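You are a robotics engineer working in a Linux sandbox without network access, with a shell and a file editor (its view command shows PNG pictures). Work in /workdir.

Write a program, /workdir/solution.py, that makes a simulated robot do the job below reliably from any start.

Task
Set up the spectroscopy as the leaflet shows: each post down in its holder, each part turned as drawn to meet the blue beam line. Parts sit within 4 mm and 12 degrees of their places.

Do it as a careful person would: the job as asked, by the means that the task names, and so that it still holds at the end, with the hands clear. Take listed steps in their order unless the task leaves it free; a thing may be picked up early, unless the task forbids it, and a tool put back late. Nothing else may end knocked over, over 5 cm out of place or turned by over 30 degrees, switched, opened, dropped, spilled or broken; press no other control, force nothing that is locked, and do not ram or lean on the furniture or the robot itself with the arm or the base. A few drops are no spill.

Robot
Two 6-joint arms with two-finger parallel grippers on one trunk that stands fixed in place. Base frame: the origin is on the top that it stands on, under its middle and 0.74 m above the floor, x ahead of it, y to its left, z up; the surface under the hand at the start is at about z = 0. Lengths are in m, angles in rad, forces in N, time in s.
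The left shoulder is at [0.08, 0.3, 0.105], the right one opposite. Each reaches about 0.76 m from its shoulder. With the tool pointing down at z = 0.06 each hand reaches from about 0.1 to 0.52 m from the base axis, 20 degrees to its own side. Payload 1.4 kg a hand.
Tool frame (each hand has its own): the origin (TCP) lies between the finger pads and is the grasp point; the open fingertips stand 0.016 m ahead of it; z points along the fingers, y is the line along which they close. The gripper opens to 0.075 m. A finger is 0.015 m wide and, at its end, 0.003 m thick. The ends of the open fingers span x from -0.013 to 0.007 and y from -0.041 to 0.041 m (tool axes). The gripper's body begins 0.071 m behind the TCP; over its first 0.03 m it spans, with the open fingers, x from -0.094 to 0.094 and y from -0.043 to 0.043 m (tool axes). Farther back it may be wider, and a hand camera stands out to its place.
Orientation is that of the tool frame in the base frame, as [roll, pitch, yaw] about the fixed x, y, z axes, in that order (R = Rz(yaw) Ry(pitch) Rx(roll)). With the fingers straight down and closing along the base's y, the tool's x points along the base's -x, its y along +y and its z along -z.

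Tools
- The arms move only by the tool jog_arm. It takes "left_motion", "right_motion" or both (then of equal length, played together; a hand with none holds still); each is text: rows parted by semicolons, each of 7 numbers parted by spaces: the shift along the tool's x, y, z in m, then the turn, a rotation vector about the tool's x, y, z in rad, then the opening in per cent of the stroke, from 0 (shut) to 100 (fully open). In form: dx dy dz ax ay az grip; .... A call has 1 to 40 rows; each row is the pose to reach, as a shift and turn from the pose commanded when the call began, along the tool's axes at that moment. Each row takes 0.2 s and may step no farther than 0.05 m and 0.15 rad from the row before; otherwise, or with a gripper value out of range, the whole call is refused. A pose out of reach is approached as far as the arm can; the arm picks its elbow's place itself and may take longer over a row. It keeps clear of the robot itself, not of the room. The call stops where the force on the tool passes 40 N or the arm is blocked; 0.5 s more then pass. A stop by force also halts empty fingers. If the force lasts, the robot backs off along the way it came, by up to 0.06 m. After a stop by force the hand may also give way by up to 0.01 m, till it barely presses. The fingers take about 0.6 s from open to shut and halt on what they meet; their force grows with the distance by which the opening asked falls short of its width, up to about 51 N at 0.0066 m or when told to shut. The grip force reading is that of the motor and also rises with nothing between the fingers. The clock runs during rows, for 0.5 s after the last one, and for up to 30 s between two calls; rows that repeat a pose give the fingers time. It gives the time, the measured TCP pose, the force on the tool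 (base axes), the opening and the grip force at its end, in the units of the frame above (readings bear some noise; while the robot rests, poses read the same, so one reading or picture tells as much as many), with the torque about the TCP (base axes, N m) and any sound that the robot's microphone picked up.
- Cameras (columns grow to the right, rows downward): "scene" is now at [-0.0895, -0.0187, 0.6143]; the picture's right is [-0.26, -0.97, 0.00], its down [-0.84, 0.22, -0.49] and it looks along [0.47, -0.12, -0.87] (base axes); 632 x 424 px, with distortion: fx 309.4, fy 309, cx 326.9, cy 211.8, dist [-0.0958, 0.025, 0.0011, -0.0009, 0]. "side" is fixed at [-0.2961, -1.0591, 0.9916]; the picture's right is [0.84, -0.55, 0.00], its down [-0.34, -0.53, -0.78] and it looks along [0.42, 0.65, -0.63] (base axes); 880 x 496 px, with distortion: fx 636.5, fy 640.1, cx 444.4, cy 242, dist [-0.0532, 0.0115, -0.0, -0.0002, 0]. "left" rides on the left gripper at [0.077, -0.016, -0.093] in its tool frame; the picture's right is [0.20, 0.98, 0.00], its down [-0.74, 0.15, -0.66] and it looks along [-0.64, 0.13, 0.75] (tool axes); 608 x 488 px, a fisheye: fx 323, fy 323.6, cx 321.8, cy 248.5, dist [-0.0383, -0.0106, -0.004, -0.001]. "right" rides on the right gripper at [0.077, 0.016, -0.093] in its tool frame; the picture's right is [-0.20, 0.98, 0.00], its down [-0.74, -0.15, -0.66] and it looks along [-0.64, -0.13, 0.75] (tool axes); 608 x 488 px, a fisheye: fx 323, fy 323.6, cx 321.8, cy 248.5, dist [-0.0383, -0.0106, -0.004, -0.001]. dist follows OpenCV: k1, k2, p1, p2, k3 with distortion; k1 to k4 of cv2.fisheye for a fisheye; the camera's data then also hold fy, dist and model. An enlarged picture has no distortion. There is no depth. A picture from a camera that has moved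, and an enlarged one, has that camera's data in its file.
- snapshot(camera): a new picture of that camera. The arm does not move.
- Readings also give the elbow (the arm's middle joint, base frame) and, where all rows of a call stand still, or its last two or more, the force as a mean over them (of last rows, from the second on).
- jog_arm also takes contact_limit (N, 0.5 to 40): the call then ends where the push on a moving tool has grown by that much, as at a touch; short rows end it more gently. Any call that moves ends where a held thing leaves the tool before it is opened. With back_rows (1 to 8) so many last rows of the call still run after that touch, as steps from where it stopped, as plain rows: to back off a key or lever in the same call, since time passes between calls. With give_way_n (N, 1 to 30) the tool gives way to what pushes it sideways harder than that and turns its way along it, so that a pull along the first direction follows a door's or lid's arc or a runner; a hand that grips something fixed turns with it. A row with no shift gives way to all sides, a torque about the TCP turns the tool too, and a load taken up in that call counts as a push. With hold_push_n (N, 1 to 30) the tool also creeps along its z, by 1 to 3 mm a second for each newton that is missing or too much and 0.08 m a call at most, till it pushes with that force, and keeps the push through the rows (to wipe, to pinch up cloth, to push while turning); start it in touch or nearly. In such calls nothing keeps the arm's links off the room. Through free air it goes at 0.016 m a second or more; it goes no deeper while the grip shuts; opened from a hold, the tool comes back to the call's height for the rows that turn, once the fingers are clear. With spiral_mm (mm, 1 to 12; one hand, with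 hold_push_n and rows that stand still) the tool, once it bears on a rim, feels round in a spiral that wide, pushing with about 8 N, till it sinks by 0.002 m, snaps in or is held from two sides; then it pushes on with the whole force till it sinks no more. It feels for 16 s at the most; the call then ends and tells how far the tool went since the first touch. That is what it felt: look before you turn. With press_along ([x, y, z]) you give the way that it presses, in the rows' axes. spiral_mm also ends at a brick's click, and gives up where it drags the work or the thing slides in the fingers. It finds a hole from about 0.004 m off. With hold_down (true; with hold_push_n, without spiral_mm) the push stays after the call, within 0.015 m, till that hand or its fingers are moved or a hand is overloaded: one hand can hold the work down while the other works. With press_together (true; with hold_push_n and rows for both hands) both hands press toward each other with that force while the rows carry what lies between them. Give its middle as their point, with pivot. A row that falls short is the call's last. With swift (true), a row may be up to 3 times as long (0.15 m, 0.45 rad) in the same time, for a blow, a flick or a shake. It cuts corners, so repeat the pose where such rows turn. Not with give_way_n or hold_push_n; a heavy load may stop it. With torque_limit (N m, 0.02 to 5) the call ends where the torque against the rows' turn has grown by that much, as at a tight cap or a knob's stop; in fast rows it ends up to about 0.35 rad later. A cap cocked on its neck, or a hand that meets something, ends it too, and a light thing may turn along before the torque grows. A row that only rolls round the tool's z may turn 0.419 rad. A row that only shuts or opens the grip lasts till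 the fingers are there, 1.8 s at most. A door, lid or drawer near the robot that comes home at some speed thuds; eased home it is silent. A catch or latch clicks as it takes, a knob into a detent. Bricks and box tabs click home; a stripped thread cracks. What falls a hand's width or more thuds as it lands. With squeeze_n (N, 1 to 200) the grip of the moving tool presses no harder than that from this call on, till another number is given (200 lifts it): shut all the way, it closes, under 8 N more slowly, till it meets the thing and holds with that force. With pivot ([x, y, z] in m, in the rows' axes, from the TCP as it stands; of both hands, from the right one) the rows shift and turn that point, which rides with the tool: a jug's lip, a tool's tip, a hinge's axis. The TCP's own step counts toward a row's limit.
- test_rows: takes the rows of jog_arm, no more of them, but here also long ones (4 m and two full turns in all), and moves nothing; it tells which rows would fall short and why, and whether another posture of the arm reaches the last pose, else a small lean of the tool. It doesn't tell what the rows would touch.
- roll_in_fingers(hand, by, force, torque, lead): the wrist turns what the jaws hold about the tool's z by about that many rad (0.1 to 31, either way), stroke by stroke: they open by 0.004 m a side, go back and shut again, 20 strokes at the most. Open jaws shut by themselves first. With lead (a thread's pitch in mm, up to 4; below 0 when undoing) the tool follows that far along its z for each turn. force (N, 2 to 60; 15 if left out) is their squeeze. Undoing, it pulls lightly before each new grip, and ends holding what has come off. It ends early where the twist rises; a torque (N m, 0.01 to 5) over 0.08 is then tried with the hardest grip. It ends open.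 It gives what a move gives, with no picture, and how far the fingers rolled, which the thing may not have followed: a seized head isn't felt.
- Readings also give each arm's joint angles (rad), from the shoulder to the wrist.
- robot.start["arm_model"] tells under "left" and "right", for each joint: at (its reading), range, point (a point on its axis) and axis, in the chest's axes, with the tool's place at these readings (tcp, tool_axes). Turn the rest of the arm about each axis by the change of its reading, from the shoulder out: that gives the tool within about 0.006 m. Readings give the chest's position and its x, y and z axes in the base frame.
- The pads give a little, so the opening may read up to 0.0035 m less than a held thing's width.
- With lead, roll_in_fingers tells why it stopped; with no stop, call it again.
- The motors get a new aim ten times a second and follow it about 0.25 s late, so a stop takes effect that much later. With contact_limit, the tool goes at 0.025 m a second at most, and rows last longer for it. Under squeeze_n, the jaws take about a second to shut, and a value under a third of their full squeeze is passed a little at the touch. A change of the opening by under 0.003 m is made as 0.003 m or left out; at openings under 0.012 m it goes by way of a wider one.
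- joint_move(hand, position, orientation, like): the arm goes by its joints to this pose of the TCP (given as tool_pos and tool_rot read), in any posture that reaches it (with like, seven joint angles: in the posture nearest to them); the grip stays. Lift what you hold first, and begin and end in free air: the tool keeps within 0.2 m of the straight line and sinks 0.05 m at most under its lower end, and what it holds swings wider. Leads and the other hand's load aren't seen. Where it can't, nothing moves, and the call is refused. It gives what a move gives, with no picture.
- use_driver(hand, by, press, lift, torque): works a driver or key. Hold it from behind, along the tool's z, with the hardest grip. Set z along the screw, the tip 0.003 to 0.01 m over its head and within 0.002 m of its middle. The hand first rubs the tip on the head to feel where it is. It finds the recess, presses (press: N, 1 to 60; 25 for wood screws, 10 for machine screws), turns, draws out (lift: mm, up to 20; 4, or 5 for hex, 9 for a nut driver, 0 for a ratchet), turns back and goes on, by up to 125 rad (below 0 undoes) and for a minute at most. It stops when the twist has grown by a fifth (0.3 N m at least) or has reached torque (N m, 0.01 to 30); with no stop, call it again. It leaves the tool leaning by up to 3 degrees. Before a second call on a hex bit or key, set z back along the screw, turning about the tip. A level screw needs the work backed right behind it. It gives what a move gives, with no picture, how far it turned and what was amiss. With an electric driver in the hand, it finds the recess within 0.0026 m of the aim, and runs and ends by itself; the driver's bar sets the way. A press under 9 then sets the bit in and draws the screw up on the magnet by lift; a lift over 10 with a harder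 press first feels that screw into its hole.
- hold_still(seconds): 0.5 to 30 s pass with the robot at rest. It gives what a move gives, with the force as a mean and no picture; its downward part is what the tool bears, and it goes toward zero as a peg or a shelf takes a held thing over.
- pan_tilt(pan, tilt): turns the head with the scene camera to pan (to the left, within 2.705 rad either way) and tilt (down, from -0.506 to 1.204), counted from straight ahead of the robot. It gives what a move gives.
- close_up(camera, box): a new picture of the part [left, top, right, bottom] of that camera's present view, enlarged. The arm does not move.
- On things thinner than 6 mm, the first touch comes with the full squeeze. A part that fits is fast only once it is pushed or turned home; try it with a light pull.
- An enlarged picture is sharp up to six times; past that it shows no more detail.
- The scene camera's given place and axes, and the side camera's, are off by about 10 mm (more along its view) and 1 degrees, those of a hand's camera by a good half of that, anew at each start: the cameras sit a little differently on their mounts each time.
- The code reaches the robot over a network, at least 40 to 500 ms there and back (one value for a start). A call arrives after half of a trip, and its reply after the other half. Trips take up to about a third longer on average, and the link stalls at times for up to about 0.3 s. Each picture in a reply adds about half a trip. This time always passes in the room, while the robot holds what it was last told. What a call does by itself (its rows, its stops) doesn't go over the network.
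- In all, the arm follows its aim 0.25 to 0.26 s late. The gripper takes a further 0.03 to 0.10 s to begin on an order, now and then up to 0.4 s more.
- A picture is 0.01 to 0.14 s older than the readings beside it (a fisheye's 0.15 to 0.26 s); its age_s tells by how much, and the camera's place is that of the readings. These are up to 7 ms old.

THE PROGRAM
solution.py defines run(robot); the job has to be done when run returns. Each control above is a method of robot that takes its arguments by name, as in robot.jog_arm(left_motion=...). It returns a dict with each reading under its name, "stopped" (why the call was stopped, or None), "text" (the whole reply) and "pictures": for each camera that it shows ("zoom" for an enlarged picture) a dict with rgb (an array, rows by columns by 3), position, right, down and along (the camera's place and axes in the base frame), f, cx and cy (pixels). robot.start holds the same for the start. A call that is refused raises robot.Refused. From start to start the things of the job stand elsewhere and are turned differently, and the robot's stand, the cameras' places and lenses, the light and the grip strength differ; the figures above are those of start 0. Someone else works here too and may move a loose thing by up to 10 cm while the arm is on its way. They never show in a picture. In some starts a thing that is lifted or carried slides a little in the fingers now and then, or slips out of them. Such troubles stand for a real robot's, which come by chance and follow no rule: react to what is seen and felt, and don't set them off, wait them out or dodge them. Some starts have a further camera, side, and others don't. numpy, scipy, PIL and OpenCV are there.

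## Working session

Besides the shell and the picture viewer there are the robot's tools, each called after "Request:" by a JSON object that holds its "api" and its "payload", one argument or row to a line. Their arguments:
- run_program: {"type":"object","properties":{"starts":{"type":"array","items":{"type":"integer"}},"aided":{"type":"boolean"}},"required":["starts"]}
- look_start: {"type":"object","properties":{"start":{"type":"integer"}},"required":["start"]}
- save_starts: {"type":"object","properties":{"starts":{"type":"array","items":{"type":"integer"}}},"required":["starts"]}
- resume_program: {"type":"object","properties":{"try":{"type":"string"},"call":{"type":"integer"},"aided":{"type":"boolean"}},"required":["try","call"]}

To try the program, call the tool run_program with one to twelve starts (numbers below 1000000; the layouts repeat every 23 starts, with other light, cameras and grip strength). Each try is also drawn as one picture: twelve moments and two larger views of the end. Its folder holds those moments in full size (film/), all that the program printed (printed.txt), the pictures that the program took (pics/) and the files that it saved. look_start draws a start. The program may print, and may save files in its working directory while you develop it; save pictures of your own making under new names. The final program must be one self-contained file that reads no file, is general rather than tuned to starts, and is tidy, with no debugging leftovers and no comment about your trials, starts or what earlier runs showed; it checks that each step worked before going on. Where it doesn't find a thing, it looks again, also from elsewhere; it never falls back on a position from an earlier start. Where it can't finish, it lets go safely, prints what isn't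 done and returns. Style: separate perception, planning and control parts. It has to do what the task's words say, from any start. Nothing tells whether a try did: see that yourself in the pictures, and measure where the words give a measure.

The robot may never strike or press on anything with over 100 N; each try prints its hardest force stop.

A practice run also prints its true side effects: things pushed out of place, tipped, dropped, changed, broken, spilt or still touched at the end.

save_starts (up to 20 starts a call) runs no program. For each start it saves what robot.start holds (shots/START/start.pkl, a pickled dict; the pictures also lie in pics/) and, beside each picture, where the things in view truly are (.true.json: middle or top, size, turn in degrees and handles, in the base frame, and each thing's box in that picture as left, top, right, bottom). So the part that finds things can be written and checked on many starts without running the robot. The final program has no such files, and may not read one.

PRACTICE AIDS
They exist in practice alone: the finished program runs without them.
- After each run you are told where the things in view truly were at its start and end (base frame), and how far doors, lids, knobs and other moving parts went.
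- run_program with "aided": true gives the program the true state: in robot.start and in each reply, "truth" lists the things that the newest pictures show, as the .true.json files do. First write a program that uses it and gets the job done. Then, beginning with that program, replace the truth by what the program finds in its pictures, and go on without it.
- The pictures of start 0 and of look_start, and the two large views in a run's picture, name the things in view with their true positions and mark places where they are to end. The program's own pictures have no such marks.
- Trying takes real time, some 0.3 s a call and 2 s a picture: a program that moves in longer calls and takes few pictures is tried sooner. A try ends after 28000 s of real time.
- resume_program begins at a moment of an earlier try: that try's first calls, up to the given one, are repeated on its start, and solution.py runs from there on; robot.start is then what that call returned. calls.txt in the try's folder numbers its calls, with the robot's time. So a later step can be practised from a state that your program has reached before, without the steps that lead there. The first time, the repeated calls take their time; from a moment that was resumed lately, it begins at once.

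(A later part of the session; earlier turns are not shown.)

```bash
cd /workdir; cat src/hands.py src/job.py
```

```text
from scout import *
#--
# ======================================================================
# Control: picking up and putting down
# ======================================================================

def scatter(spread_x, spread_y, count):
    """Shifts to try, the likeliest first, on a honeycomb so close that one of them finds the way in."""
    shifts = np.array([(x + y % 2 / 2, 0.8 * y, 0) for x in range(-6, 7) for y in range(-4, 5)]) * 1.8 * MM
    return shifts[np.argsort(np.hypot(shifts[:, 0] / spread_x, shifts[:, 1] / spread_y), kind="stable")[:count]]


# For each seat: how deep it is, the height under which a part is surely in, and the shifts to try from its rim.
# Their x runs along the camera's line of sight, or along the cradle.
POST_SEAT = HOLDER_TOP - HOLDER_FLOOR, 25.5 * MM, scatter(1.5, 1, 23)
SEATS = {"cube": (5 * MM, 2.4 * MM, scatter(3.5, 1, 25)),
         "cell": (10 * MM, 4 * MM, np.outer([0, 3, -3, 0, 6, -6], X) * MM),
         "jacket": (11 * MM, 4.5 * MM, np.outer([0, 1, -1, 0, 2, -2, 1, -1, 3, -3, 4, -4], X) * MM)}


class Hands:
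    def __init__(self, scout):
        self.scout, self.world, self.source = scout, scout.world, None

    def lookout(self, arm, part, grasp):
        """Joint angles near a grasp, with room to spare, from which the hand sees the part."""
        space, tool = self.scout.space(arm), part.pose @ grasp.tool
        backed, margins = arm.model.solve(np.array([tool @ pose(-Z * back) for back in (BACK, 0.06, 0.08)]))
        usable = (margins >= min(margins[0], 0.05)) & (np.abs(backed - backed[0]).max(1) < 0.6)
        options = np.array([lift(q, height) for q in backed[usable] for height in (0, 0.02, 0.04)
                            for lift in (space.hoisted, space.raised)])
        points = apply(part.pose, part.shape.hull_points)
        merits = [arm.share_in_sight(q, points) - 0.2 * np.abs(q - backed[0]).max() for q in options]
        return options[np.argmax(ramp(space.clearance(options, arm.opening), -0.02, 0.025) * 3 + merits)]

    def pick(self, arm, part, grasp, place, opening):
        """Closes the fingers on a part, steering by the hand's camera."""
        scout, planned, name = self.scout, part.pose, part.kind.name
        arm.opening = opening
        scout.go(arm, self.lookout(arm, part, grasp))
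        for shift, back in ((5 * MM, BACK), (1.5 * MM, 0.0)):
            scout.inspect(arm, part, shift)
            part.pose = nearest_twin(part, planned)
            target = part.pose @ grasp.tool
            distance, angle = gap(target, planned @ grasp.tool)
            if distance > 15 * MM or angle > 0.2:
                raise Changed(f"the {name} lies differently than planned for")
            q, margins = arm.solve(np.array([target @ pose(-Z * way) for way in np.linspace(0, BACK, 4)]))
            if margins.min() < 0 or scout.space(arm, [part], place.carriers).gaps(q, opening)[0].min() < 0.5 * MM:
                raise Trouble(f"there is no room for the fingers at the {name}")
            if not arm.permits(q[::-1]):
                raise Barred(f"the arm would come too near the robot at the {name}")
            if not arm.straight(target @ pose(-Z * back), 0.4 if back else 0.25):
                raise Trouble(f"the hand was stopped on its way to the {name}")
            arm.settle(target @ pose(-Z * back), PAD, 3 * MM if back else 1.2 * MM)
        hold = inverse(arm.tool) @ part.pose
        arm.grip(0.0, squeeze_n=part.kind.squeeze)
        trace('closed', arm, part, grasp, target)
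        if abs(arm.width - grasp.width) > 5.5 * MM:
            self.let_go(arm, opening)
            part.information = belief(part.pose, 4 * MM, 0.1)[1]
            raise Trouble(f"the fingers did not close on the {name} as they should")
        arm.take(part, grasp, squared(hold, grasp))
        self.source = place

    def lift(self, arm, place):
        """Draws the held part straight up out of its place, and checks that it came along."""
        in_bore = arm.held.kind.has_post and arm.held.pose[2, 2] > 0.95
        arm.straight(shifted(arm.tool, Z * place.lift), 0.2 if in_bore else 0.3, trembling=in_bore)
        self.check_in_hand(arm, self.scout.look(arm, place.pose[:3, 3]))

    def check_in_hand(self, arm, view):
        """Measures how the part sits in the fingers, in which it may have slid."""
        arm.check_hold()
        part, tool = arm.held, arm.tool
        blockers, expected = self.world.things(but=[part]) + arm.fingers(), tool @ arm.first_hold
        closing, on_pad = tool[:3, 1], apply(tool, PAD)

        def axes_with(direction):
            aside = unit(np.cross(closing, direction))
            return np.c_[aside, closing, np.cross(aside, closing)]

        steady = belief(expected, np.array([1.2, 0.5, 1.9]) * MM, 0.014, axes_with(on_pad - view.pose[:3, 3]))
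        where = fit_pose(view, part.shape, tool @ arm.hold, [steady], blockers, 3 * MM)[0]
        trace('steady', likeness(view, part.shape, where, blockers)[0])
        falling = axes_with(-Z)
        sliding = belief(expected, np.array([3, 1, 8]) * MM, (0.03, 0.3, 0.03), falling)
        starts = [shifted(turned_about(expected, on_pad, turn(closing * angle)), falling[:, 2] * drop * MM)
                  for angle in (-0.5, -0.25, 0, 0.25, 0.5) for drop in (0, 6, 12)]
        if slid := rival_fit(view, part.shape, where, starts, sliding, blockers):
            where, arm.first_hold = slid[0], inverse(tool) @ slid[0]
        score = likeness(view, part.shape, where, blockers)[0]
        trace('inhand', arm, view, where, bool(slid), score)
        if score > 0.15:
            arm.hold = inverse(tool) @ where
        part.pose = tool @ arm.hold

    def watch(self, arm, place, learning=False):
        """Looks at the held part and at where it goes."""
        view = self.scout.look(arm, place.pose[:3, 3], learning)
        self.check_in_hand(arm, view)
        if place.final or place.holder is not None:
            self.scout.check_board(arm, view)
        if place.carriers and place.final:
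            carrier, height = place.carriers[0], place.pose[2, 3]
            on_carrier = inverse(carrier.pose) @ place.pose
            upright = Thing(carrier.shape, pose(carrier.pose[:3, 3], turn(Z * heading(carrier.pose))), carrier.kind)
            upright.pose[:, 3] = in_holder(self.world, holder_of(self.world, carrier), 0)[:, 3]
            upright.information = belief(upright.pose, (MM, MM, 0.5 * MM), (0.012, 0.012, 0.15))[1]
            score, in_sight, again = refit(view, upright, self.world.things(but=[carrier]) + arm.fingers(), 0.5 * MM)
            trace('update', view, carrier, again, score, in_sight)
            if score > SEEN:
                carrier.pose = again.pose
                place.pose = carrier.pose @ on_carrier
                place.pose[2, 3] = height

    def put(self, arm, place, opening):
        """Takes the held part to a place and lowers it into it, feeling for the way in where it stands on a rim."""
        part, in_seat = arm.held, place.holder is not None or place.final
        depth, inside, shifts = SEATS.get(part.kind.name, POST_SEAT) if in_seat else (0.0, np.inf, np.zeros((1, 3)))

        def tool_at(height, shift=0.0):
            return shifted(place.pose, Z * height + shift) @ inverse(arm.hold)

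        q, margins = arm.model.solve(np.array([tool_at(place.lift), tool_at(0)]))
        if margins.min() < 0:
            raise Changed(f"the place is out of reach with the {part.kind.name} as it is held")
        self.scout.go(arm, q[0], place.carriers)
        self.watch(arm, place, learning=True)
        sight = part.centre - (arm.tool @ arm.model.camera)[:3, 3]
        axes = turn(Z * (np.arctan2(sight[1], sight[0]) if shifts[:, 1].any() else heading(place.pose)))
        heights = []
        for number, shift in enumerate(shifts @ axes.T):
            above = depth + (3 * MM if in_seat else 7 * MM)
            far = gap(arm.tool, tool_at(above, shift))
            arm.straight(tool_at(above, shift))
            if number or far[1] > 0.04 or in_seat:
                self.watch(arm, place)
            arm.settle(tool_at(above, shift), arm.hold[:3, 3], 0.6 * MM)
            heights.append(self.lower(arm, place, inside - 5.5 * MM if in_seat else -2.5 * MM, shift))
            if heights[-1] < max(inside, np.median(heights) - 3 * MM):
                break
        else:
            arm.straight(tool_at(place.lift))
            raise BoardInDoubt(f"the {part.kind.name} did not go in")
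        self.press_home(arm, place, opening, shift)

    def lower(self, arm, place, height, shift=0.0):
        """Aims the held part at a height over a place. Gives the height that it gets to."""
        arm.straight(shifted(place.pose, Z * height + shift) @ inverse(arm.hold), 0.15, touching=True, trembling=True)
        arm.check_hold()
        error = pose_error(arm.tool @ arm.hold, place.pose, np.zeros(3))
        trace('down', arm, height, error)
        return error[2]

    def press_home(self, arm, place, opening, shift=0.0):
        """Lowers the held part till it bears on its place, and lets go."""
        part = arm.held
        for height in np.array([-2.5, -5.5, -8.5]) * MM:
            reached = self.lower(arm, place, height, shift)
            if height + 1.5 * MM < reached < (np.inf if place.holder is None else 2 * MM):
                break
        seated = place.holder is not None or place.final
        part.pose = place.pose
        part.information = (seated_information(part) if seated else
                            belief(part.pose, (3 * MM, 3 * MM, 0.5 * MM), 0.05)[1])
        arm.follow([arm.q], touching=True, calm=False)
        self.let_go(arm, opening)

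    def swing(self, arm, place, angle, opening):
        """Turns the held part where it stands in its holder."""
        axis = place.pose[:3, 3]
        angle += wrap(heading(place.pose) - heading(arm.tool @ arm.hold) - angle)
        turns = np.linspace(0, angle, int(abs(angle) / 0.15) + 2)[1:]
        if not arm.along([turned_about(arm.tool, axis, turn(Z * a)) for a in turns], 0.6, touching=True):
            arm.check_hold()
            short = heading(arm.tool @ arm.hold) - heading(place.pose)
            place = Place(turned_about(place.pose, axis, turn(Z * short)), holder=place.holder)
        self.press_home(arm, place, opening)

    def let_go(self, arm, opening):
        arm.release()
        arm.grip(opening)
        arm.back_off(BACK)

    def carry_out(self, part, transfer):
        """Makes one transfer and looks at what came of it."""
        arm, riders = transfer.arm, self.world.riders(part)
        opening = min(transfer.openings[1], transfer.grasp.width + 12 * MM)
        if arm.held is None:
            self.pick(arm, part, transfer.grasp, transfer.source, transfer.openings[0])
            if transfer.swing is None:
                self.lift(arm, transfer.source)
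        if transfer.swing is None:
            self.put(arm, transfer.target, opening)
        else:
            before = part.pose
            self.swing(arm, transfer.target, transfer.swing, opening)
            for rider in riders:
                rider.pose = part.pose @ inverse(before) @ rider.pose
        self.scout.inspect(arm, part, 1.5 * MM)
        if transfer.target.final and misfit(part, transfer.target.pose) > 0.9:
            self.scout.find_near(part)


def squared(hold, grasp):
    """A part's pose in the tool frame, once the closing fingers have centred and aligned it."""
    pad = apply(hold @ grasp.tool, PAD)
    hold = turned_about(hold, pad, turn_between((hold @ grasp.tool)[:3, 1], Y))
    return shifted(hold, -Y * pad[1])
from hands import *
#--
# ======================================================================
# The job
# ======================================================================

TRIES_PER_STEP = 16
EASY = 13.0


def distance_to(points, point):
    """Distance from a point to the nearest of the points, seen from above."""
    return np.linalg.norm((np.array(points) - point)[:, :2], axis=1).min()


class Job:
    def __init__(self, robot):
        self.scout = Scout(robot)
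        self.world, self.arms, self.hands = self.scout.world, self.scout.arms, Hands(self.scout)
        self.accepted, self.shunned, self.tries = set(), [], dict.fromkeys(STEPS, 0)

    def is_done(self, name):
        """Whether a step is met. Once it was, or after many tries, the task's own limits are enough."""
        lenient = name in self.accepted or self.tries[name] > TRIES_PER_STEP // 3
        return part_of(self.world, name, 1.5 if lenient else 1.0) is not None

    def planner(self, part, ignored=()):
        shunned = [entry for kind, *entry in self.shunned if kind is part.kind]
        return Planner(self.world, self.arms, self.scout.space, part, shunned, ignored)

    def spare_parts(self, name):
        """The parts that no other step has taken."""
        taken = [part_of(self.world, other, 1.5) for other in STEPS if other != name]
        return [part for part in self.world.parts if part not in taken]

    def plan(self, name):
        """The cost of a step, the part to take for it, and that part's transfers."""
        parts = [part for part in self.spare_parts(name) if part.kind is STEPS[name][0]]
        goals, best = goals_of(self.world, name), (np.inf, None, [])
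        planners = [self.planner(part) for part in [part for part in parts if part.held] or parts]
        for thorough, planner in [(thorough, planner) for thorough in (False, True) for planner in planners]:
            if not thorough or best[0] > EASY:
                cost, transfers = planner.plan(goals, thorough)
                best = min(best, (cost, planner.part, transfers), key=lambda plan: plan[0])
        trace('plan', name, best)
        return best

    def plan_aside(self, part, points):
        """A plan for leaving a part somewhere else, well away from the points."""
        planner = self.planner(part)
        places = [place for place in planner.spare_places() if distance_to(points, place.pose[:3, 3]) > 0.15]
        transfers = planner.leave(places)
        return sum(transfer.cost for transfer in transfers) if transfers else np.inf, part, transfers

    def plan_room(self, name):
        """A plan for moving aside a part that is in the way of a step, a loose one if that will do."""
        spare, goals = self.spare_parts(name), goals_of(self.world, name)
        for others in (spare, self.world.parts):
            for part in (part for part in spare if part.kind is STEPS[name][0]):
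                ends = [part.centre, goals[0].pose[:3, 3]]
                near = sorted((other for other in others if other is not part and other not in goals[0].carriers
                               and distance_to(ends, other.centre) < 0.14),
                              key=lambda other: distance_to(ends, other.centre))[:4]
                for group in [[other] for other in near] + [near[:count] for count in range(2, len(near) + 1)]:
                    for other in group if self.planner(part, group).plan(goals, True)[1] else ():
                        if (plan := self.plan_aside(other, ends))[2]:
                            trace('plan', 'room for ' + name, plan)
                            return plan
        return np.inf, None, []

    def forestall(self):
        """Moves aside, while there is room, any part that those set up before it would hem in."""
        world, seats = self.world, [holder.centre for holder in self.world.holders]
        for part in [part for part in world.parts if distance_to(seats, part.centre) < 0.14]:
            last = max(number for number, step in enumerate(STEPS.values()) if step[0] is part.kind)
            world.foreseen = [Thing(kind.shape, goals_of(world, name)[0].pose)
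                              for name, (kind, _, _) in list(STEPS.items())[:last] if kind.has_post]
            later, world.foreseen = self.planner(part).cost_of_picking(), []
            if later > 7 and part in world.parts:
                cost, _, transfers = self.plan_aside(part, seats)
                trace('plan', 'early %s, later %.1f, now' % (part.kind.name, later), (cost, part, transfers))
                if later > cost + 3:
                    self.attempt(part, transfers[0])
                    self.set_down()

    def attempt(self, part, transfer):
        """Makes a transfer, and puts right what is known of the table if it fails."""
        try:
            self.hands.carry_out(part, transfer)
        except Trouble as trouble:
            print(trouble)
            arm = transfer.arm
            tool = transfer.target.pose @ inverse(arm.hold) if arm.held else part.pose @ transfer.grasp.tool
            self.shunned.append((part.kind, arm, tool, trouble.cost))
            if isinstance(trouble, Lost):
                self.scout.find_again(trouble.part)
            if isinstance(trouble, BoardInDoubt):
                self.scout.find_board_again()

    def set_down(self):
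        """Frees the hands: what they hold goes back to where it came from, or to any free place."""
        for arm in self.arms:
            for _ in range(5):
                if arm.held:
                    planner, source = self.planner(arm.held), self.hands.source
                    blindly = Transfer(arm, arm.grasp, None, source, [arm.hold_width + 10 * MM] * 2)
                    self.attempt(arm.held, (planner.leave([source] + planner.spare_places()) or [blindly])[0])

    def do_step(self, name, limit):
        """Works at a step for as long as there is a plan for it that costs less than the limit."""
        failures, self.scout.board_confirmed = 0, False
        while not self.is_done(name) and goals_of(self.world, name) and self.tries[name] < TRIES_PER_STEP:
            cost, part, transfers = self.plan(name)
            holding = any(arm.held for arm in self.arms)
            if not transfers and not holding and limit == np.inf:
                cost, part, transfers = self.plan_room(name)
            if not holding and not cost < limit:
                break
            self.tries[name] += 1
            if transfers:
                self.attempt(part, transfers[0])
            failures = failures + 1 if any(arm.held for arm in self.arms) else 0
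            if failures > 3 or not transfers or part.kind is not STEPS[name][0]:
                self.set_down()
        self.set_down()
        if self.is_done(name):
            self.accepted.add(name)

    def do_stage(self, names):
        """Does the steps of one of the leaflet's pictures. A hard one waits till the others have made room."""
        for limit, doubting in ((EASY + 6, False), (100.0, True), (np.inf, False), (np.inf, True), (np.inf, False)):
            for name in names:
                try:
                    self.do_step(name, limit)
                    if doubting and not self.is_done(name) and goals_of(self.world, name):
                        self.scout.look_again([part for part in self.spare_parts(name) if part.kind is STEPS[name][0]],
                                              limit == np.inf)
                        self.do_step(name, limit)
                except Trouble as trouble:
                    print(trouble)
                    self.tries[name] += 1

    def run(self):
        self.scout.survey()
        self.forestall()
        for _ in range(3):
            for names in STAGES:
                self.do_stage(names)
            self.scout.review()
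            if all(map(self.is_done, STEPS)):
                break

    def finish(self):
        """Lets go of everything and takes the hands clear."""
        if self.world.plate:
            self.set_down()
        for arm in self.arms:
            self.scout.park(arm)


def run(robot):
    job = Job(robot)
    for phase in (job.run, job.finish):
        try:
            phase()
        except Exception as error:
            trace('error')
            print(f"Could not go on: {error}")
    undone = [name for name in STEPS if job.world.plate is None or not job.is_done(name)]
    print("Not done: " + ", ".join(undone) if undone else "All parts are set up.")
```

```bash
cd /workdir; cat src/scout.py
```

```text
from goals import *
#--
# ======================================================================
# Control: moving about, and looking
# ======================================================================

HEAD_SWEEP = ((0.0, 0.0), (0.5, 0.32), (0.9, 0.64), (-0.5, -0.32), (-0.9, -0.64))
SEEN = 0.22


class Scout:
    """Takes the arms and the head round to build up and correct the picture of the table."""

    def __init__(self, robot):
        self.robot, self.head_error = robot, np.eye(4)
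        self.arms = [Arm(robot, side) for side in ("left", "right")]
        self.world = World([arm.chain.base for arm in self.arms])
        self.random, self.missed, self.board_confirmed = np.random.default_rng(1), set(), False

    def other(self, arm):
        return self.arms[self.arms[0] is arm]

    def space(self, arm, ignored=(), carriers=()):
        return Space(self.world, arm, self.other(arm), ignored, carriers)

    def go(self, arm, q, carriers=()):
        """Takes an arm to the joint angles by a free path, with the other arm out of the way."""
        if q is not PARK:
            self.park(self.other(arm))
        for _ in range(3):
            if arm.travel(self.space(arm, carriers=carriers).route(q, self.random), calm=q is not PARK):
                arm.correction = np.eye(4)
                return
            arm.check_hold()
        raise Trouble("the arm was stopped on its way")

    def tour(self, arm, target, distances, count):
        """Takes the hand's camera to viewpoints round a target; yields at each one that it gets to."""
        postures = self.space(arm).viewpoints(target, distances, count, self.random)
        while postures:
            try:
                self.go(arm, postures.pop(np.argmin(np.abs(np.array(postures) - arm.q).max(1))))
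            except Trouble as trouble:
                if isinstance(trouble, Lost):
                    raise
                continue
            yield self.look(arm, target) if arm.model.calibrated else arm.look()

    def park(self, arm):
        if np.abs(arm.q - PARK).max() > 0.15:
            self.go(arm, PARK)

    def head_picture(self, points=None):
        """The scene camera's whole view, or the part of it that shows the points, enlarged."""
        if points is None:
            view = self.head_view = View(self.robot.snapshot(camera="scene")["pictures"]["scene"])
        else:
            pixels, size = self.head_view.project(points), np.array(self.head_view.size)
            half = size * np.clip((np.ptp(pixels, axis=0) / size).max(), 1 / 6, 0.99) / 2
            middle = np.clip((pixels.min(0) + pixels.max(0)) / 2, half, size - half)
            box = [int(value) for value in np.r_[middle - half, middle + half]]
            view = View(self.robot.close_up(camera="scene", box=box)["pictures"]["zoom"])
        view.pose = view.stated @ self.head_error
        return view

    def head_standpoint(self, area):
        """Whole and enlarged views of an area from the head, with the robot's own parts that block them."""
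        for arm in self.arms:
            self.park(arm)
        views, corners = [], np.array([(a * 0.13, b * 0.19, z) for a in SIGNS for b in SIGNS for z in (0, 0.1)])
        for pan, y in HEAD_SWEEP:
            if area[1][0] - 0.16 < y < area[1][1] + 0.16:
                self.robot.pan_tilt(pan=pan, tilt=1.0)
                views.append(self.head_picture())
                views += [self.head_picture(corners + (x, y, 0)) for x in (0.12, 0.34, 0.56)
                          if area[0][0] - 0.12 < x < area[0][1] + 0.12]
        return views, [np.concatenate([POLE_BALLS[:9]] + [arm.balls() for arm in self.arms])]

    def hand_standpoint(self, arm, view):
        return [view], arm.fingers() + [np.r_[POLE_BALLS, self.other(arm).balls(), arm_balls(arm.chain, arm.q)[:12]]]

    def find_board(self, views, blockers, turns, area):
        score, board = find_fixture(views, BOARD, "black", turns, area, 9 * MM, blockers, 0.02)
        if score < 0.25:
            raise Trouble("the breadboard was not found")
        return board

    def survey(self):
        """Finds the board, calibrates the cameras and the arms on it, and finds everything else."""
        for arm in self.arms:
            for corners in ([arm.q - np.eye(6)[1] * 0.5, PARK], [PARK], [PARK]):
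                if arm.travel(corners, calm=False):
                    break
        head = views, blockers = self.head_standpoint(self.world.area)
        board = self.find_board(views[::4], blockers, spins(60), ((0.1, 0.52), (-0.48, 0.48)))
        self.head_error, board = calibrate_head(views, board, blockers)
        self.world.put_board(board)
        find_fixtures(self.world, views, blockers[0])
        find_missing(self.world, [head], [head], 0, self.world.area)
        standpoints = [head]
        for arm in sorted(self.arms, key=lambda arm: -np.linalg.norm(arm.chain.base - board[:3, 3])):
            standpoints += self.calibrate(arm)
        self.search(standpoints)
        self.world.trodden = [part.centre[:2] for part in self.world.parts]

    def calibrate(self, arm):
        """Looks at the board from several postures to learn the errors of an arm and its camera."""
        world, shots = self.world, []
        for _ in range(3):
            shots += [(view, arm.q) for view in self.tour(arm, world.board[:3, 3], (0.22, 0.32), 6)]
            if not shots:
                continue
            arm.model.camera = camera_from_fingers([shot[0] for shot in shots], arm.width, arm.model.stated_camera)
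            arm.model.sightings = []
            for view, q in shots:
                view.pose = arm.model.tool(q) @ arm.model.camera
                if fit := sight_board(view, world.board, arm.fingers(arm.model.tool(q))):
                    arm.model.learn(q, world.board @ inverse(fit[0]), apply(world.board, fit[1]))
            if len(arm.model.sightings) >= 4:
                break
        else:
            raise Trouble(f"the {arm.side} arm could not be calibrated")
        trace('calibrated', arm)
        arm.model.calibrated = True
        for view, q in shots:
            view.pose = arm.model.tool(q) @ arm.model.camera
        parked = np.r_[POLE_BALLS, self.other(arm).balls(PARK)]
        return [([view], arm.fingers(arm.model.tool(q)) + [parked]) for view, q in shots]

    def search(self, standpoints, near=()):
        """Looks for the missing parts: where they may be, then all over, and in more and more ways."""
        world, hints, visited = self.world, [], []
        for thoroughness in (0, 1):
            hints += find_missing(world, standpoints[:1], standpoints, thoroughness, world.area)
        sweep = [(arm.chain.base + (x, out * np.sign(arm.chain.base[1]), 0.03), 0.2)
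                 for arm in sorted(self.arms, key=lambda arm: -np.abs(arm.q - PARK).max())
                 for x, out in ((0.12, 0.0), (0.1, 0.2), (0.45, 0.15), (0.48, -0.15))]
        spots = [(point, 0.13) for point in near]
        while missing_kinds(world) and len(visited) < 20:
            hints = [(score, part) for score, part in hints if part.kind in dict(missing_kinds(world))
                     and all(np.linalg.norm(part.centre - spot) > 0.03 for spot in visited)]
            score, part = max(hints, key=lambda hint: hint[0], default=(0, None))
            if not spots and not sweep and score < 0.08:
                break
            spot, reach = (spots.pop() if spots else (part.centre, 0.04) if score > 0.08 + 0.02 * len(visited)
                           or not sweep else sweep.pop(0))
            visited.append(spot)
            arm = min(self.arms, key=lambda arm: np.linalg.norm(arm.chain.base - spot))
            fresh = [self.hand_standpoint(arm, view) for view in self.tour(arm, spot, (0.17, 0.28), 2)]
            standpoints += fresh
            for thoroughness in range(2 + (reach < 0.15)):
                hints += find_missing(world, fresh, standpoints, thoroughness, area_round(spot, reach, world.area))
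        find_missing(world, standpoints[:1] + standpoints[:0:-2], standpoints, 2, world.area)
        trace('world', self, standpoints)

    def nearest_arm(self, point):
        """The arm to look at a point with: the nearer one, or the one that is out already."""
        return max(self.arms, key=lambda arm: min(np.abs(arm.q - PARK).max(), 0.2) - (arm.held is not None)
                   - np.linalg.norm(arm.chain.base - point))

    def find_near(self, part):
        """Looks from several sides at where a part was, and at its seat. Tells whether it is there."""
        world, arm = self.world, self.nearest_arm(part.centre)
        views = [self.hand_standpoint(arm, view) for view in self.tour(arm, part.centre, (0.14, 0.2), 3)]
        starts = [part.pose] + [goal.pose for name in STEPS if name == part.kind.name and not part.kind.has_post
                                for goal in goals_of(world, name)[:1]]
        shift = 0.7 * MM if all(view.on_dots for (view,), _ in views) else 3 * MM
        world.parts.remove(part)
        finds = []
        for (view,), blockers in views:
            for start in starts:
                guess = Thing(part.shape, start, part.kind)
                guess.information = belief(start, 4 * MM, 0.1)[1]
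                guess = refit(view, guess, world.things() + blockers, shift)[2]
                finds.append(credit(world, shaken(view, guess, world.things() + blockers)[1], views, shift))
        world.parts.append(part)
        share, weight, again = max(finds, key=lambda find: find[0], default=(0, 0, part))
        trace('review', part, again, share, weight)
        if share < SEEN + 0.03 or weight < 0.9:
            return False
        part.pose, part.information = again.pose, again.information
        return True

    def find_again(self, gone):
        """Looks for a part that is not where it was, and for any other that has left its place with it."""
        world = self.world
        if gone in self.on_board() and self.find_near(gone):
            return
        world.parts.remove(gone)
        head, doubted = self.head_standpoint(world.area), [gone]
        for part in [part for part in world.parts if not part.held]:
            share, weight, _ = credit(world, part, [head])
            if weight > 0.5 and share < 0.12:
                world.parts.remove(part)
                doubted.append(part)
        self.search([head], [part.centre * (1, 1, 0) + 0.03 * Z for part in doubted])
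        for part in doubted[1:]:
            if part.kind in dict(missing_kinds(world)) and not overlaps(world, part, world.parts):
                world.parts.append(part)

    def look_again(self, parts, mistrusting):
        """Checks parts from near by, and searches for what is missing; if mistrusting, also for more of their kind."""
        world, gone = self.world, [part for part in parts if not self.find_near(part)]
        world.parts, world.doubted = [part for part in world.parts if part not in gone], parts * mistrusting
        try:
            if missing_kinds(world):
                self.search([self.head_standpoint(world.area)], [part.centre for part in gone])
        finally:
            world.doubted = []

    def find_board_again(self):
        """Finds the board anew from the head. If it has moved, the parts on it have gone along."""
        world, before, self.board_confirmed = self.world, self.world.board, True
        views, blockers = self.head_standpoint(area_round(before[:3, 3], 0.15))
        turns = [before[:3, :3] @ turn(Z * angle) for angle in np.arange(-0.8, 0.81, 0.1)]
        seen = self.find_board(views, blockers, turns, area_round(before[:3, 3], 0.13))
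        fits = [(view, sight_board(view, seen, blockers)) for view in views if view.lens]
        boards = [flattened(view.pose @ fit[0]) for view, fit in fits if fit]
        trace('boards', [gap(board, before) for board in boards])
        if boards and all(np.any(np.array(gap(board, before)) > (4 * MM, 0.02)) for board in boards):
            for part in self.on_board():
                part.pose = boards[0] @ inverse(before) @ part.pose
            world.put_board(boards[0])

    def on_board(self):
        back = inverse(self.world.board)
        return [part for part in self.world.parts
                if not part.held and np.all(np.abs(apply(back, part.centre)[:2]) < PLATE.high[:2])]

    def look(self, arm, point, learning=False):
        """A picture from the hand. Dots of the board near the point correct the hand's pose."""
        view, board = arm.look(), self.world.board
        near = np.linalg.norm((point - board[:3, 3])[:2]) < 0.2
        fit = fit_dots(view, board, 6 * MM, 5, (3 * MM, 0.004)) if near else None
        if fit:
            camera = board @ inverse(fit[0])
            if learning:
                arm.model.learn(arm.q, camera, apply(board, fit[1]))
            trace('dots', arm, camera, point)
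            arm.correction = camera @ inverse(arm.model.tool(arm.q) @ arm.model.camera)
            view.pose = camera
        view.on_dots = bool(fit)
        return view

    def check_board(self, arm, view):
        """Raises BoardInDoubt if a picture from the hand shows neither dots nor holders where they should be."""
        if view.on_dots or self.board_confirmed:
            return
        things = self.world.things() + arm.fingers()
        sights = np.array([likeness(view, HOLDER, holder.pose, [thing for thing in things if thing is not holder])
                           for holder in self.world.holders])
        scores = sights[sights[:, 1] > 0.4, 0]
        trace('holders', view.on_dots, scores)
        if len(scores) > 1 and scores.max() < 0.25:
            raise BoardInDoubt("the breadboard is not seen where it was")

    def inspect(self, arm, part, shift):
        """Fits a part and its neighbours anew from the hand. Where no dots tell the hand's pose, they do."""
        world, view = self.world, self.look(arm, part.centre)
        blockers, settled = self.hand_standpoint(arm, view)[1], self.on_board()
        if part in settled:
            self.check_board(arm, view)
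        near = [thing for thing in world.parts + world.stands if thing is part or thing not in settled
                and np.linalg.norm(thing.centre - part.centre) < 0.07 + thing.shape.radius + part.shape.radius]
        fits = {thing: refit(view, thing, world.things(but=[thing]) + blockers,
                             0.7 * MM if view.on_dots and thing in settled else shift) for thing in near}
        moves = [again.centre - thing.centre for thing, (score, in_sight, again) in fits.items()
                 if score > 0.3 and in_sight > 0.4]
        back = pose(-np.median(moves, axis=0) if moves and not view.on_dots else 0)
        trace('registered', back, len(moves))
        arm.correction, view.pose = back @ arm.correction, back @ view.pose
        for thing in sorted(set(near) - set(world.stands), key=lambda thing: thing is not part):
            score, in_sight, again = fits[thing]
            again.pose = back @ again.pose
            if thing is part and score < 0.35:
                score, again = shaken(view, again, world.things(but=[part]) + blockers)
            if thing not in settled and (score < 0.33 if thing is part else score < 0.1 and in_sight > 0.7):
                elsewhere = self.seek_nearby(view, thing, blockers)
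                near_by = gap(elsewhere[1].pose, again.pose)[0] < thing.shape.radius
                score, again = elsewhere if elsewhere[0] > score + (0.05 if near_by else 0.2) else (score, again)
            if thing is part or gap(again.pose, thing.pose)[0] > 0.01:
                trace('update', view, thing, again, score, in_sight)
            if score > (SEEN if thing is part else 0.3) and (thing is part or in_sight > 0.4):
                thing.pose, thing.information = again.pose, again.information
            elif thing is part or (score < 0.1 and in_sight > 0.7 and thing.kind not in self.missed):
                self.missed.add(thing.kind)
                raise Lost(thing, "is not where it was")

    def seek_nearby(self, view, part, blockers):
        """The best score of a part round where it was, lessened for being only one view's, and the part there."""
        world, finds = self.world, [(0.0, part)]
        world.parts.remove(part)
        for thoroughness in (0, 1):
            found = search_parts(world, [view], part.kind, 1, blockers, area_round(part.centre, 0.12), thoroughness)
            finds += [(0.85 * score, grounded(world, again)) for score, again in found[:1]
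                      if score > 0.35 + 0.12 * thoroughness]
            if len(finds) > 1:
                break
        world.parts.append(part)
        return max(finds, key=lambda find: find[0])

    def review(self):
        """Looks at the parts on the board from several sides, and notes how each one stands."""
        world, arm, standpoints = self.world, self.nearest_arm(self.world.board[:3, 3]), []
        for view in self.tour(arm, world.board[:3, 3] + 0.07 * Z, (0.19, 0.26), 4):
            self.check_board(arm, view)
            standpoints.append(self.hand_standpoint(arm, view))
        for part in self.on_board():
            part.information, part.seen_in = seated_information(part), None
            share, weight, again = credit(world, part, standpoints, 0.7 * MM)
            trace('review', part, again, share, weight)
            if weight > 1.5 and share < 0.12:
                return self.find_again(part)
            part.pose = again.pose
```

```bash
cd /workdir; cat src/world.py; sed -n '/#--/,$p' src/fit.py
```

```text
from search import *
#--
# ======================================================================
# Perception, part 4: what stands on the table, and where
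# ======================================================================

IN_STAND, ON_CELL_REST = 4 * MM, 7.3 * MM
LEVELS = (0.0, IN_STAND, ON_CELL_REST, 12 * MM, BOARD_TOP, 26 * MM, HOLDER_FLOOR)
SURE, BORNE_OUT = 0.48, 0.29


class World:
    def __init__(self, feet):
        self.feet = [Thing(ARM_FOOT, pose(foot), halo=5 * MM) for foot in feet]
        self.plate, self.holders, self.stands, self.leaflet, self.parts = None, [], [], [], []
        self.area, self.trodden, self.foreseen, self.doubted = ((-0.1, 0.72), (-0.8, 0.8)), [], [], []

    @property
    def board(self):
        return self.plate.pose

    def put_board(self, where):
        self.plate = Thing(PLATE, where)
        self.holders = [Thing(HOLDER, where @ pose((*seat, 0))) for seat in HOLDERS]

    def things(self, but=()):
        fixtures = ([self.plate] if self.plate else []) + self.holders + self.stands + self.leaflet + self.feet
        return [thing for thing in fixtures + self.parts + self.foreseen if thing not in but]

    def under(self, part):
        """The things that a part lies on or in."""
        foot = part.centre * (1, 1, 0) + Z * lowest(part.shape, part.pose)
        return [thing for thing in self.things(but=[part]) if thing.centre[2] < part.centre[2]
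                and thing.shape.distances(apply(inverse(thing.pose), foot[None]))[0] < 4 * MM]

    def riders(self, part):
        """The parts that lie on a part."""
        return [other for other in self.parts if not (part.held or other.held or other.kind.has_post)
                and part in self.under(other)]

    def levels(self, kind, where):
        """Heights on which a part in about this pose could rest."""
        centre, on_post = apply(where, kind.shape.centre_of_mass), kind.has_post and where[2, 2] > 0.95
        for support in [self.plate] + self.stands:
            if np.all(np.abs(apply(inverse(support.pose), centre)[:2]) < support.shape.high[:2]):
                levels = [support.shape.high[2]]
                if support is self.plate:
                    near = min(np.linalg.norm((holder.pose - where)[:2, 3]) for holder in self.holders) < 12 * MM
                    return [HOLDER_FLOOR] if near and on_post else levels
                if support.shape is STANDS[2]:
                    return [ON_CELL_REST] if kind.name == "cell" else levels
                return levels + [IN_STAND] * bool(on_post)
        return [0.0]


def lowest(shape, where):
    return apply(where, shape.corners)[:, 2].min()


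def grid_over(area, step):
    (x0, x1), (y0, y1) = area
    return np.reshape([(x, y, 0) for x in np.arange(x0 + step / 2, x1 + step / 2, step)
                       for y in np.arange(y0 + step / 2, y1 + step / 2, step)], (-1, 3))


def area_round(point, reach, within=((-1, 1), (-1, 1))):
    return [(max(value - reach, low), min(value + reach, high)) for value, (low, high) in zip(point, within)]


def best_views(views, points, radius):
    """For each point the number of the view that shows its surroundings best, or -1."""
    rooms = []
    for view in views:
        pixels, scale = view.project(points), view.scale(points)
        room = np.minimum(pixels, view.size - pixels).min(1) / scale
        rooms.append(np.where(room > 0, np.minimum(room / radius, 1) ** 2 * scale + room, 0))
    return np.where(np.max(rooms, axis=0) > 0, np.argmax(rooms, axis=0), -1)


def guesses_in(views, shape, paint, turns, area, grain, blockers, twins, count):
    """The likeliest poses of a shape in an area of the table, each with the view that shows it best."""
    spots = grid_over(area, 14 * grain)
    height = np.mean([(rotation @ shape.middle)[2] - lowest(shape, pose(rotation=rotation)) for rotation in turns])
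    numbers, guesses = best_views(views, spots + height * Z, shape.radius + 7 * grain), []
    for number, view in enumerate(views):
        own = spots[numbers == number]
        if len(own):
            own = own[shows_paint(view, paint, own + height * Z, 7 * grain + 0.5 * shape.radius)]
            for spot in own[~hidden(view, own + (height + 0.04) * Z, blockers)]:
                for first in range(0, len(turns), 100):
                    guesses += scan(view, shape, turns[first:first + 100], spot, grain)
    guesses = [where for _, where in best_guesses(guesses, shape, twins, count)]
    middles = np.reshape([apply(where, shape.middle) for where in guesses], (-1, 3))
    return [(views[n], where) for n, where in zip(best_views(views, middles, shape.radius), guesses) if n >= 0]


def find_fixture(views, shape, paint, turns, area, grain, blockers, slack):
    """Score and pose of something that stands flat on the table."""
    found = [(0.0, None)]
    for view, where in guesses_in(views, shape, paint, turns, area, grain, [], [np.eye(4)], 5):
        flat = belief(where, (0.03, 0.03, slack), (slack, slack, 0.5))
        where = fit_pose(view, shape, where, [flat], blockers, 1.4 * grain)[0]
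        found.append((likeness(view, shape, where, blockers)[0], where))
    return max(found, key=lambda pair: pair[0])


def flattened(where):
    return pose(where[:3, 3] * (1, 1, 0), turn(Z * heading(where)))


def ball_clouds(balls):
    return [ball[:3] + ball[3] * np.r_[SLAB_NORMALS, -SLAB_NORMALS] for ball in balls]


def find_fixtures(world, views, robot_balls):
    """Finds the leaflet and the stands, which the hands have to keep clear of."""
    turns = [turn(Z * angle) for angle in np.arange(-0.3, 0.31, 0.05)]
    score, where = find_fixture(views, LEAFLET, None, turns, ((0.47, 0.7), (-0.55, 0.55)), 9 * MM, [robot_balls], 2 * MM)
    world.leaflet = [Thing(LEAFLET, flattened(where))] if score > 0.1 else []
    world.area = area_round(where[:3, 3], 0.62, world.area) if world.leaflet else world.area
    world.stands = []
    for shape in STANDS:
        things, grain = world.things(), max(3 * MM, shape.radius / 18)
        for view in views:
            view.leave_out(ball_clouds(robot_balls) + [cloud for thing in things for cloud in thing.clouds()])
        score, where = find_fixture(views, shape, "black", spins(30, np.pi), ((0.05, 0.68), world.area[1]), grain,
                                    things + [robot_balls], 2 * MM)
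        trace('fixture', score, where)
        if score > 0.1:
            world.stands.append(Thing(shape, flattened(where)))


def settle_guess(world, view, kind, where, blockers):
    """Fits a guessed pose on each level that could bear it. Gives the best score and the part."""
    shape, eye, fits = kind.shape, view.pose[:3, 3], []
    ray = eye - apply(where, shape.middle)

    def rated(fitted):
        score, in_sight = likeness(view, shape, fitted, blockers)
        return score * ramp(in_sight, 0.1, 0.45)

    starts = [(level, shifted(where, ray * (level - lowest(shape, where)) / ray[2])) for level in LEVELS]
    for start in [p for level, p in starts if np.abs(np.subtract(world.levels(kind, p), level)).min() < 1e-4] or [where]:
        fit = fit_pose(view, shape, start, [belief(start, (0.01, 0.01, 1.5 * MM), (0.02, 0.02, 0.3))], blockers)
        fits.append((rated(fit[0]), *fit))
    best = max(fits, key=lambda fit: fit[0])
    if best[0] > 0.08:
        fit = fit_pose(view, shape, best[1], [belief(best[1], (0.01, 0.01, 5 * MM), 0.25)], blockers, 6 * MM)
        best = max(best, (0.88 * rated(fit[0]), *fit), key=lambda fit: fit[0])
    part = Thing(shape, best[1], kind)
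    part.information, part.seen_in = best[2], view
    return best[0], part


def overlaps(world, part, parts):
    """Whether a part would stand where one of the parts or something else is."""
    points, upright = apply(part.pose, part.shape.skin[::5]), part.kind.has_post and part.pose[2, 2] > 0.95
    solids = [(other, -MM) for other in parts + world.feet + ([] if upright else world.stands + world.holders)]
    return (any(np.linalg.norm(part.centre - other.centre) < 0.4 * min(part.shape.radius, other.shape.radius)
                for other in parts)
            or any((other.shape.distances(apply(inverse(other.pose), points)) < least).mean() > 0.1
                   for other, least in solids + [(leaflet, 2 * MM) for leaflet in world.leaflet]))


def turns_of(kind, thoroughness):
    """Orientations to try: the usual ways to stand, then the other ways, then any."""
    if thoroughness < 2:
        rests = kind.other_rests if thoroughness else kind.usual_rests
    else:
        heights = 1 - (2 * np.arange(40) + 1) / 40
        rests = [turn_between(np.r_[np.sqrt(1 - h * h) * np.array([np.cos(2.4 * k), np.sin(2.4 * k)]), h], Z)
                 for k, h in enumerate(heights)]
    count = 16 if thoroughness == 2 else 28
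    return [spin @ rest for rest in rests
            for spin in (spins(count // kind.fold, 2 * np.pi / kind.fold) if abs(rest[2, 2]) > 0.99 else spins(count))]


def search_parts(world, views, kind, wanted, blockers, area, thoroughness):
    """Scored finds of a kind of part that are not among the world's parts yet, the best first."""
    turns, things = turns_of(kind, thoroughness), world.things()
    if not turns:
        return []
    lookalikes = world.parts + (world.holders + world.feet if kind.paint in (None, "black") else [])
    clouds = [cloud for thing in lookalikes for cloud in thing.clouds()]
    for blocker in blockers:
        clouds += blocker.clouds() if isinstance(blocker, Thing) else ball_clouds(blocker)
    for view in views:
        view.leave_out(clouds)
    guesses = guesses_in(views, kind.shape, kind.paint, turns, area, 3 * MM, world.leaflet, kind.symmetries,
                         3 + 3 * wanted + 4 * thoroughness)
    finds = []
    for score, part in sorted((settle_guess(world, view, kind, where, things + blockers) for view, where in guesses),
                              key=lambda find: -find[0]):
        if not overlaps(world, part, world.parts + [other for _, other in finds]):
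            finds.append((score, part))
    return finds


def grounded(world, part):
    """The part, set on the level that it nearly rests on. Its height is then well known."""
    drops = lowest(part.shape, part.pose) - np.array(world.levels(part.kind, part.pose))
    drop = min(drops, key=abs)
    if abs(drop) < 4 * MM and (part.kind.has_post or part.centre[2] < 0.07):
        part.pose = shifted(part.pose, -Z * drop)
        part.information = part.information + np.diag([0, 0, (0.4 * MM) ** -2, 0, 0, 0])
    return part


def loosened(information, shift):
    """What is known of a pose, for a camera that may be off by shift. Its height is better known than that."""
    spreads = np.array([shift, shift, 0.3 * MM + 0.3 * shift, 0.006, 0.006, 0.006])
    return np.linalg.inv(np.linalg.inv(information + np.eye(6)) + np.diag(spreads ** 2))


def seated_information(part):
    """What is known of a part's pose from its being in its seat: little of its height and its turn."""
    play = (0.5 * MM, 0.012) if part.kind.has_post else (2 * MM, 0.08)
    return belief(part.pose, (play[0], play[0], 4 * MM), (play[1], play[1], 0.15))[1]


def refit(view, part, blockers, shift):
    """Fits a part anew in another picture, whose camera may be off by shift.

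    Gives the score, the share in sight and the part as it is seen now."""
    expected = (part.pose, loosened(part.information, shift))
    again = Thing(part.shape, part.pose, part.kind)
    again.pose, again.information = fit_pose(view, part.shape, part.pose, [expected], blockers, max(2 * shift + MM, 4 * MM))
    return *likeness(view, part.shape, again.pose, blockers), again


def shaken(view, part, blockers):
    """A part fitted anew that may lie shifted or tilted: its score, and the part as it is seen now."""
    nudges = np.r_[np.eye(6), -np.eye(6)] * np.repeat([6 * MM, 0.2], 3)
    middle = pose(part.shape.middle)
    starts = [part.pose @ middle @ nudge(vector) @ inverse(middle) for vector in nudges]
    again = Thing(part.shape, part.pose, part.kind)
    rival = rival_fit(view, part.shape, part.pose, starts, belief(part.pose, 7 * MM, 0.2), blockers)
    again.pose, again.information = rival or (part.pose, part.information)
    return likeness(view, part.shape, again.pose, blockers)[0], again


def missing_kinds(world):
    """How many of each kind of part are not known, coloured kinds first, as they are easiest to tell."""
    kinds = sorted(KINDS.values(), key=lambda kind: kind.paint in (None, "black"))
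    known = [part.kind for part in world.parts if part not in world.doubted]
    counts = [sum(step[0] is kind for step in STEPS.values()) - known.count(kind) for kind in kinds]
    return [(kind, count) for kind, count in zip(kinds, counts) if count > 0]


def credit(world, part, standpoints, shift=3 * MM):
    """How well the standpoints with the best sight of a part bear it out, how many they count for, and the
    part as they show it together.

    A standpoint is a list of views from one place, with what blocks their sight."""
    sights = []
    for views, blockers in standpoints:
        number = best_views(views, part.centre[None], part.shape.radius)[0]
        if number >= 0 and views[number].scale(part.centre) > 550:
            view, blockers = views[number], world.things(but=[part]) + blockers
            open_share = 1 - hidden(view, apply(part.pose, part.shape.hull_points[::4]), blockers).mean()
            sights.append((open_share * view.scale(part.centre), view, blockers))
    total, weights, telling = 0.0, 0.0, []
    for _, view, blockers in sorted(sights, key=lambda sight: -sight[0])[:5]:
        score, in_sight, again = refit(view, part, blockers, shift)
        weight = ramp(in_sight, 0.25, 0.8) * ramp(view.scale(part.centre), 400, 1200)
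        total, weights = total + weight * score, weights + weight
        telling += [(weight * score, view, blockers)] * bool(view is not part.seen_in and weight * score > 0.2)
    for _, view, blockers in sorted(telling, key=lambda sight: sight[0]):
        part = refit(view, part, blockers, shift)[2]
    return total / (weights + 0.25), weights, part


def find_missing(world, searched, standpoints, thoroughness, area):
    """Adds the missing parts that one view shows beyond doubt, or that several agree on.

    Gives the scored finds that remain in doubt."""
    doubtful = []
    for views, blockers in searched:
        for kind, count in missing_kinds(world):
            finds = search_parts(world, views, kind, count, blockers, area, thoroughness)[:count + 2]
            for score, part in (find for find in finds if count and find[0] > 0.13):
                share, weight, again = credit(world, part, standpoints)
                trace('cand', kind.name, thoroughness, score, share, weight, part)
                if (share > BORNE_OUT and weight > 1.5) or (score > SURE and not thoroughness and share > 0.2):
                    world.parts.append(grounded(world, again))
                    count -= 1
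                else:
                    doubtful.append((max(share, 0.6 * score) / (1 + thoroughness), part))
    return doubtful
#--
# ======================================================================
# Perception, part 2: fitting a shape to a picture
# ======================================================================

# By so many pixels a whole outline may seem too large or too small, which makes its distance unsure.
SIZE_DOUBT = 0.5


def hidden(view, points, blockers):
    """Which points lie outside the picture or behind one of the blockers (things, or rows of balls)."""
    eye = view.pose[:3, 3]
    result = ~view.inside(view.project(points))
    rays, depth = unit(points - eye), np.linalg.norm(points - eye, axis=1)
    for blocker in blockers:
        is_thing = isinstance(blocker, Thing)
        balls = np.r_[blocker.centre, blocker.shape.radius + MM][None] if is_thing else blocker
        along = np.clip(rays @ (balls[:, :3] - eye).T, 0, depth[:, None])
        distance = ((balls[:, :3] - eye) ** 2).sum(1) - 2 * along * (rays @ (balls[:, :3] - eye).T) + along ** 2
        behind = (distance < balls[:, 3] ** 2).any(1) & ~result
        if is_thing and behind.any():
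            back = inverse(blocker.pose)
            behind[behind] = blocker.shape.hides(apply(back, points[behind]), apply(back, eye), blocker.halo)
        result |= behind
    return result


class EdgeMatches:
    """For each edge point of a shape in sight, the picture's edges along its normal."""

    def __init__(self, view, shape, where, reach, blockers):
        numbers, contour = shape.seen_edges(apply(inverse(where), view.pose[:3, 3]))
        points = apply(where, shape.edge[numbers])
        pixels = view.project(points)
        tangent = view.project(points + MM * shape.edge_along[numbers] @ where[:3, :3].T) - pixels
        length = np.minimum(np.linalg.norm(tangent, axis=1) / (MM * view.scale(points)), 1)
        weight = length * np.where(contour, 1.0, 0.6 * shape.edge_sharp[numbers])
        keep = (length > 0.2) & ~hidden(view, points, blockers)
        self.in_sight = weight[keep].sum() / (weight.sum() + 1e-9)
        self.points, self.pixels, self.weight = shape.edge[numbers[keep]], pixels[keep], weight[keep]
        self.normal = unit(tangent[keep])[:, ::-1] * (1, -1)
        _, tensor, floor = layers(view)
        steps = np.arange(-np.ceil(reach) - 1, np.ceil(reach) + 1.1)
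        spots = self.pixels[:, None] + steps[:, None] * self.normal[:, None]
        profile = across(sample(tensor, spots), self.normal[:, :1], self.normal[:, 1:])
        before, here, after = profile[:, :-2], profile[:, 1:-1], profile[:, 2:]
        peak = np.maximum(np.where((here > before) & (here >= after), here, 0) - floor, 0)
        bend = np.maximum(2 * here - before - after, 1e-9)
        self.offset = steps[1:-1] + np.clip(0.5 * (after - before) / bend, -0.5, 0.5)
        self.clear, self.strong = peak / (peak + floor), peak / (peak + 0.08)

    def met(self, spread):
        """How well each point is met by an edge, and how well it would be by chance."""
        met = [(self.clear * np.exp(-0.5 * (self.offset / spread - at) ** 2)).max(1, initial=0)
               for at in (0, -5, -3.5, 3.5, 5)]
        return met[0], np.mean(met[1:], axis=0)

    def length_met(self, spread):
        """The length of the picture's edges that are explained, and that of the shape's; overlaps count once."""
        met, chance = self.met(spread)
        apart = (self.pixels[:, None] - self.pixels).astype(np.float32)
        aside = (apart * self.normal[:, None]).sum(2)
        crowd = np.exp(-(apart ** 2).sum(2) / 72 - aside ** 2 / 9) * (self.normal @ self.normal.T) ** 2
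        return (met - 0.5 * chance - 0.15) @ (1 / crowd.sum(1)), (1 / crowd.sum(1)).sum()

    def share_met(self, spread):
        """The share of the edges that are met beyond chance, all directions counting about alike."""
        met, chance = self.met(spread)
        angles = np.arctan2(self.normal[:, 1], self.normal[:, 0])
        weights = self.weight * np.cos(angles - np.arange(6)[:, None] * np.pi / 6) ** 10
        counts = weights.sum(1) / (weights.sum() + 1e-9)
        chance = 0.6 * chance @ weights.T / (weights.sum(1) + 1e-9)
        shares = np.maximum(weights @ met / (weights.sum(1) + 1e-9) - chance, 0) / (1 - chance)
        return float(np.average((shares + 0.02) ** 0.3, weights=counts ** 0.25 + 1e-9) ** (1 / 0.3))


def pose_error(where, reference, middle):
    """Shift of a shape's middle and its turn, from a reference pose, in the world's axes."""
    return np.r_[apply(where, middle) - apply(reference, middle), turn_vector(where[:3, :3] @ reference[:3, :3].T)]


def belief(reference, shifts, turns, axes=np.eye(3)):
    """A pose that is expected, with its information matrix from the spreads along and about the axes."""
    frame = np.kron(np.eye(2), axes)
    return reference, frame @ np.diag(np.r_[shifts * np.ones(3), turns * np.ones(3)] ** -2.0) @ frame.T


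def fit_pose(view, shape, where, beliefs, blockers, reach=4 * MM):
    """Moves a shape till its edges lie on the picture's. Gives the pose and its information matrix."""
    first = max(reach * view.scale(apply(where, shape.middle)), 2.5)
    for pixel_reach in np.r_[np.geomspace(first, 2, 2 + int(np.log(first / 2) / 0.45)), 2]:
        matches = EdgeMatches(view, shape, where, pixel_reach, blockers)
        spread = pixel_reach / 2.5
        for _ in range(3):
            centre, points = apply(where, shape.middle), apply(where, matches.points)
            pixels = view.project(points + 1e-4 * np.r_[[np.zeros(3)], np.eye(3)][:, None])
            slope = (((pixels[1:] - pixels[0]) * matches.normal).sum(2) / 1e-4).T
            slope = np.c_[slope, np.cross(points - centre, slope)]
            miss = matches.offset - ((pixels[0] - matches.pixels) * matches.normal).sum(1, keepdims=True)
            vote = (matches.clear * (0.15 + matches.strong) * np.exp(-0.5 * (miss / spread) ** 2)) ** 2
            total = vote.sum(1) + 1e-12
            weight = 0.5 * matches.weight * np.sqrt(total) / (np.sqrt(total) + 0.15) / (1 + spread ** 2)
            information = slope.T @ (slope * weight[:, None])
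            pull = slope.T @ (weight * (vote * miss).sum(1) / total)
            nearer = np.r_[centre - view.pose[:3, 3], 0, 0, 0] * SIZE_DOUBT / (shape.radius * view.scale(centre))
            unsure = np.eye(6) - np.outer(information @ nearer, nearer) / (1 + nearer @ information @ nearer)
            information, pull = unsure @ information, unsure @ pull
            for reference, strength in beliefs:
                information = information + strength
                pull = pull - strength @ pose_error(where, reference, shape.middle)
            step = np.linalg.solve(information + np.diag([3e3] * 3 + [5] * 3), pull)
            where = shifted(turned_about(where, centre, turn(step[3:])), step[:3])
    return where, information


def edge_spread(view, shape, where):
    return np.clip(0.5 * MM * view.scale(apply(where, shape.middle)), 0.8, 2.0)


def likeness(view, shape, where, blockers):
    """How well the picture bears a pose out, from 0 to 1, and the share of the shape that is in sight."""
    spread = edge_spread(view, shape, where)
    matches = EdgeMatches(view, shape, where, 6 * spread, blockers)
    numbers, slant = shape.seen_skin(apply(inverse(where), view.pose[:3, 3]))
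    points = apply(where, shape.skin[numbers])
    weight = slant * PAINT_WEIGHTS[shape.skin_paint[numbers]] * ~hidden(view, points, blockers)
    fits = view.paints(sample(layers(view)[0], view.project(points))[None])
    fits = fits[shape.skin_paint[numbers], 0, np.arange(len(numbers))]
    paint = float(fits @ weight / (weight.sum() + 1e-9))
    return matches.share_met(spread) * paint * ramp(matches.in_sight, 0.05, 0.3), matches.in_sight


def rival_fit(view, shape, where, starts, expected, blockers):
    """A fit from one of the starts that the picture bears out clearly better than the given pose, or None."""
    spread = edge_spread(view, shape, where)
    met, length = EdgeMatches(view, shape, where, 6 * spread, blockers).length_met(spread)
    least, best_gain, best = max(likeness(view, shape, where, blockers)[0], 0.25), 0.0, None
    for start in starts:
        fit = fit_pose(view, shape, start, [expected], blockers, 5 * MM)
        if likeness(view, shape, fit[0], blockers)[0] > least:
            error = np.linalg.norm(pose_error(fit[0], where, shape.middle).reshape(2, 3), axis=1)
            gain = (EdgeMatches(view, shape, fit[0], 6 * spread, blockers).length_met(spread)[0] - met) / (length + 1)
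            gain -= min(0.03 + error @ (6, 0.35), 0.2)
            if gain > best_gain:
                best_gain, best = gain, fit
    return best
```

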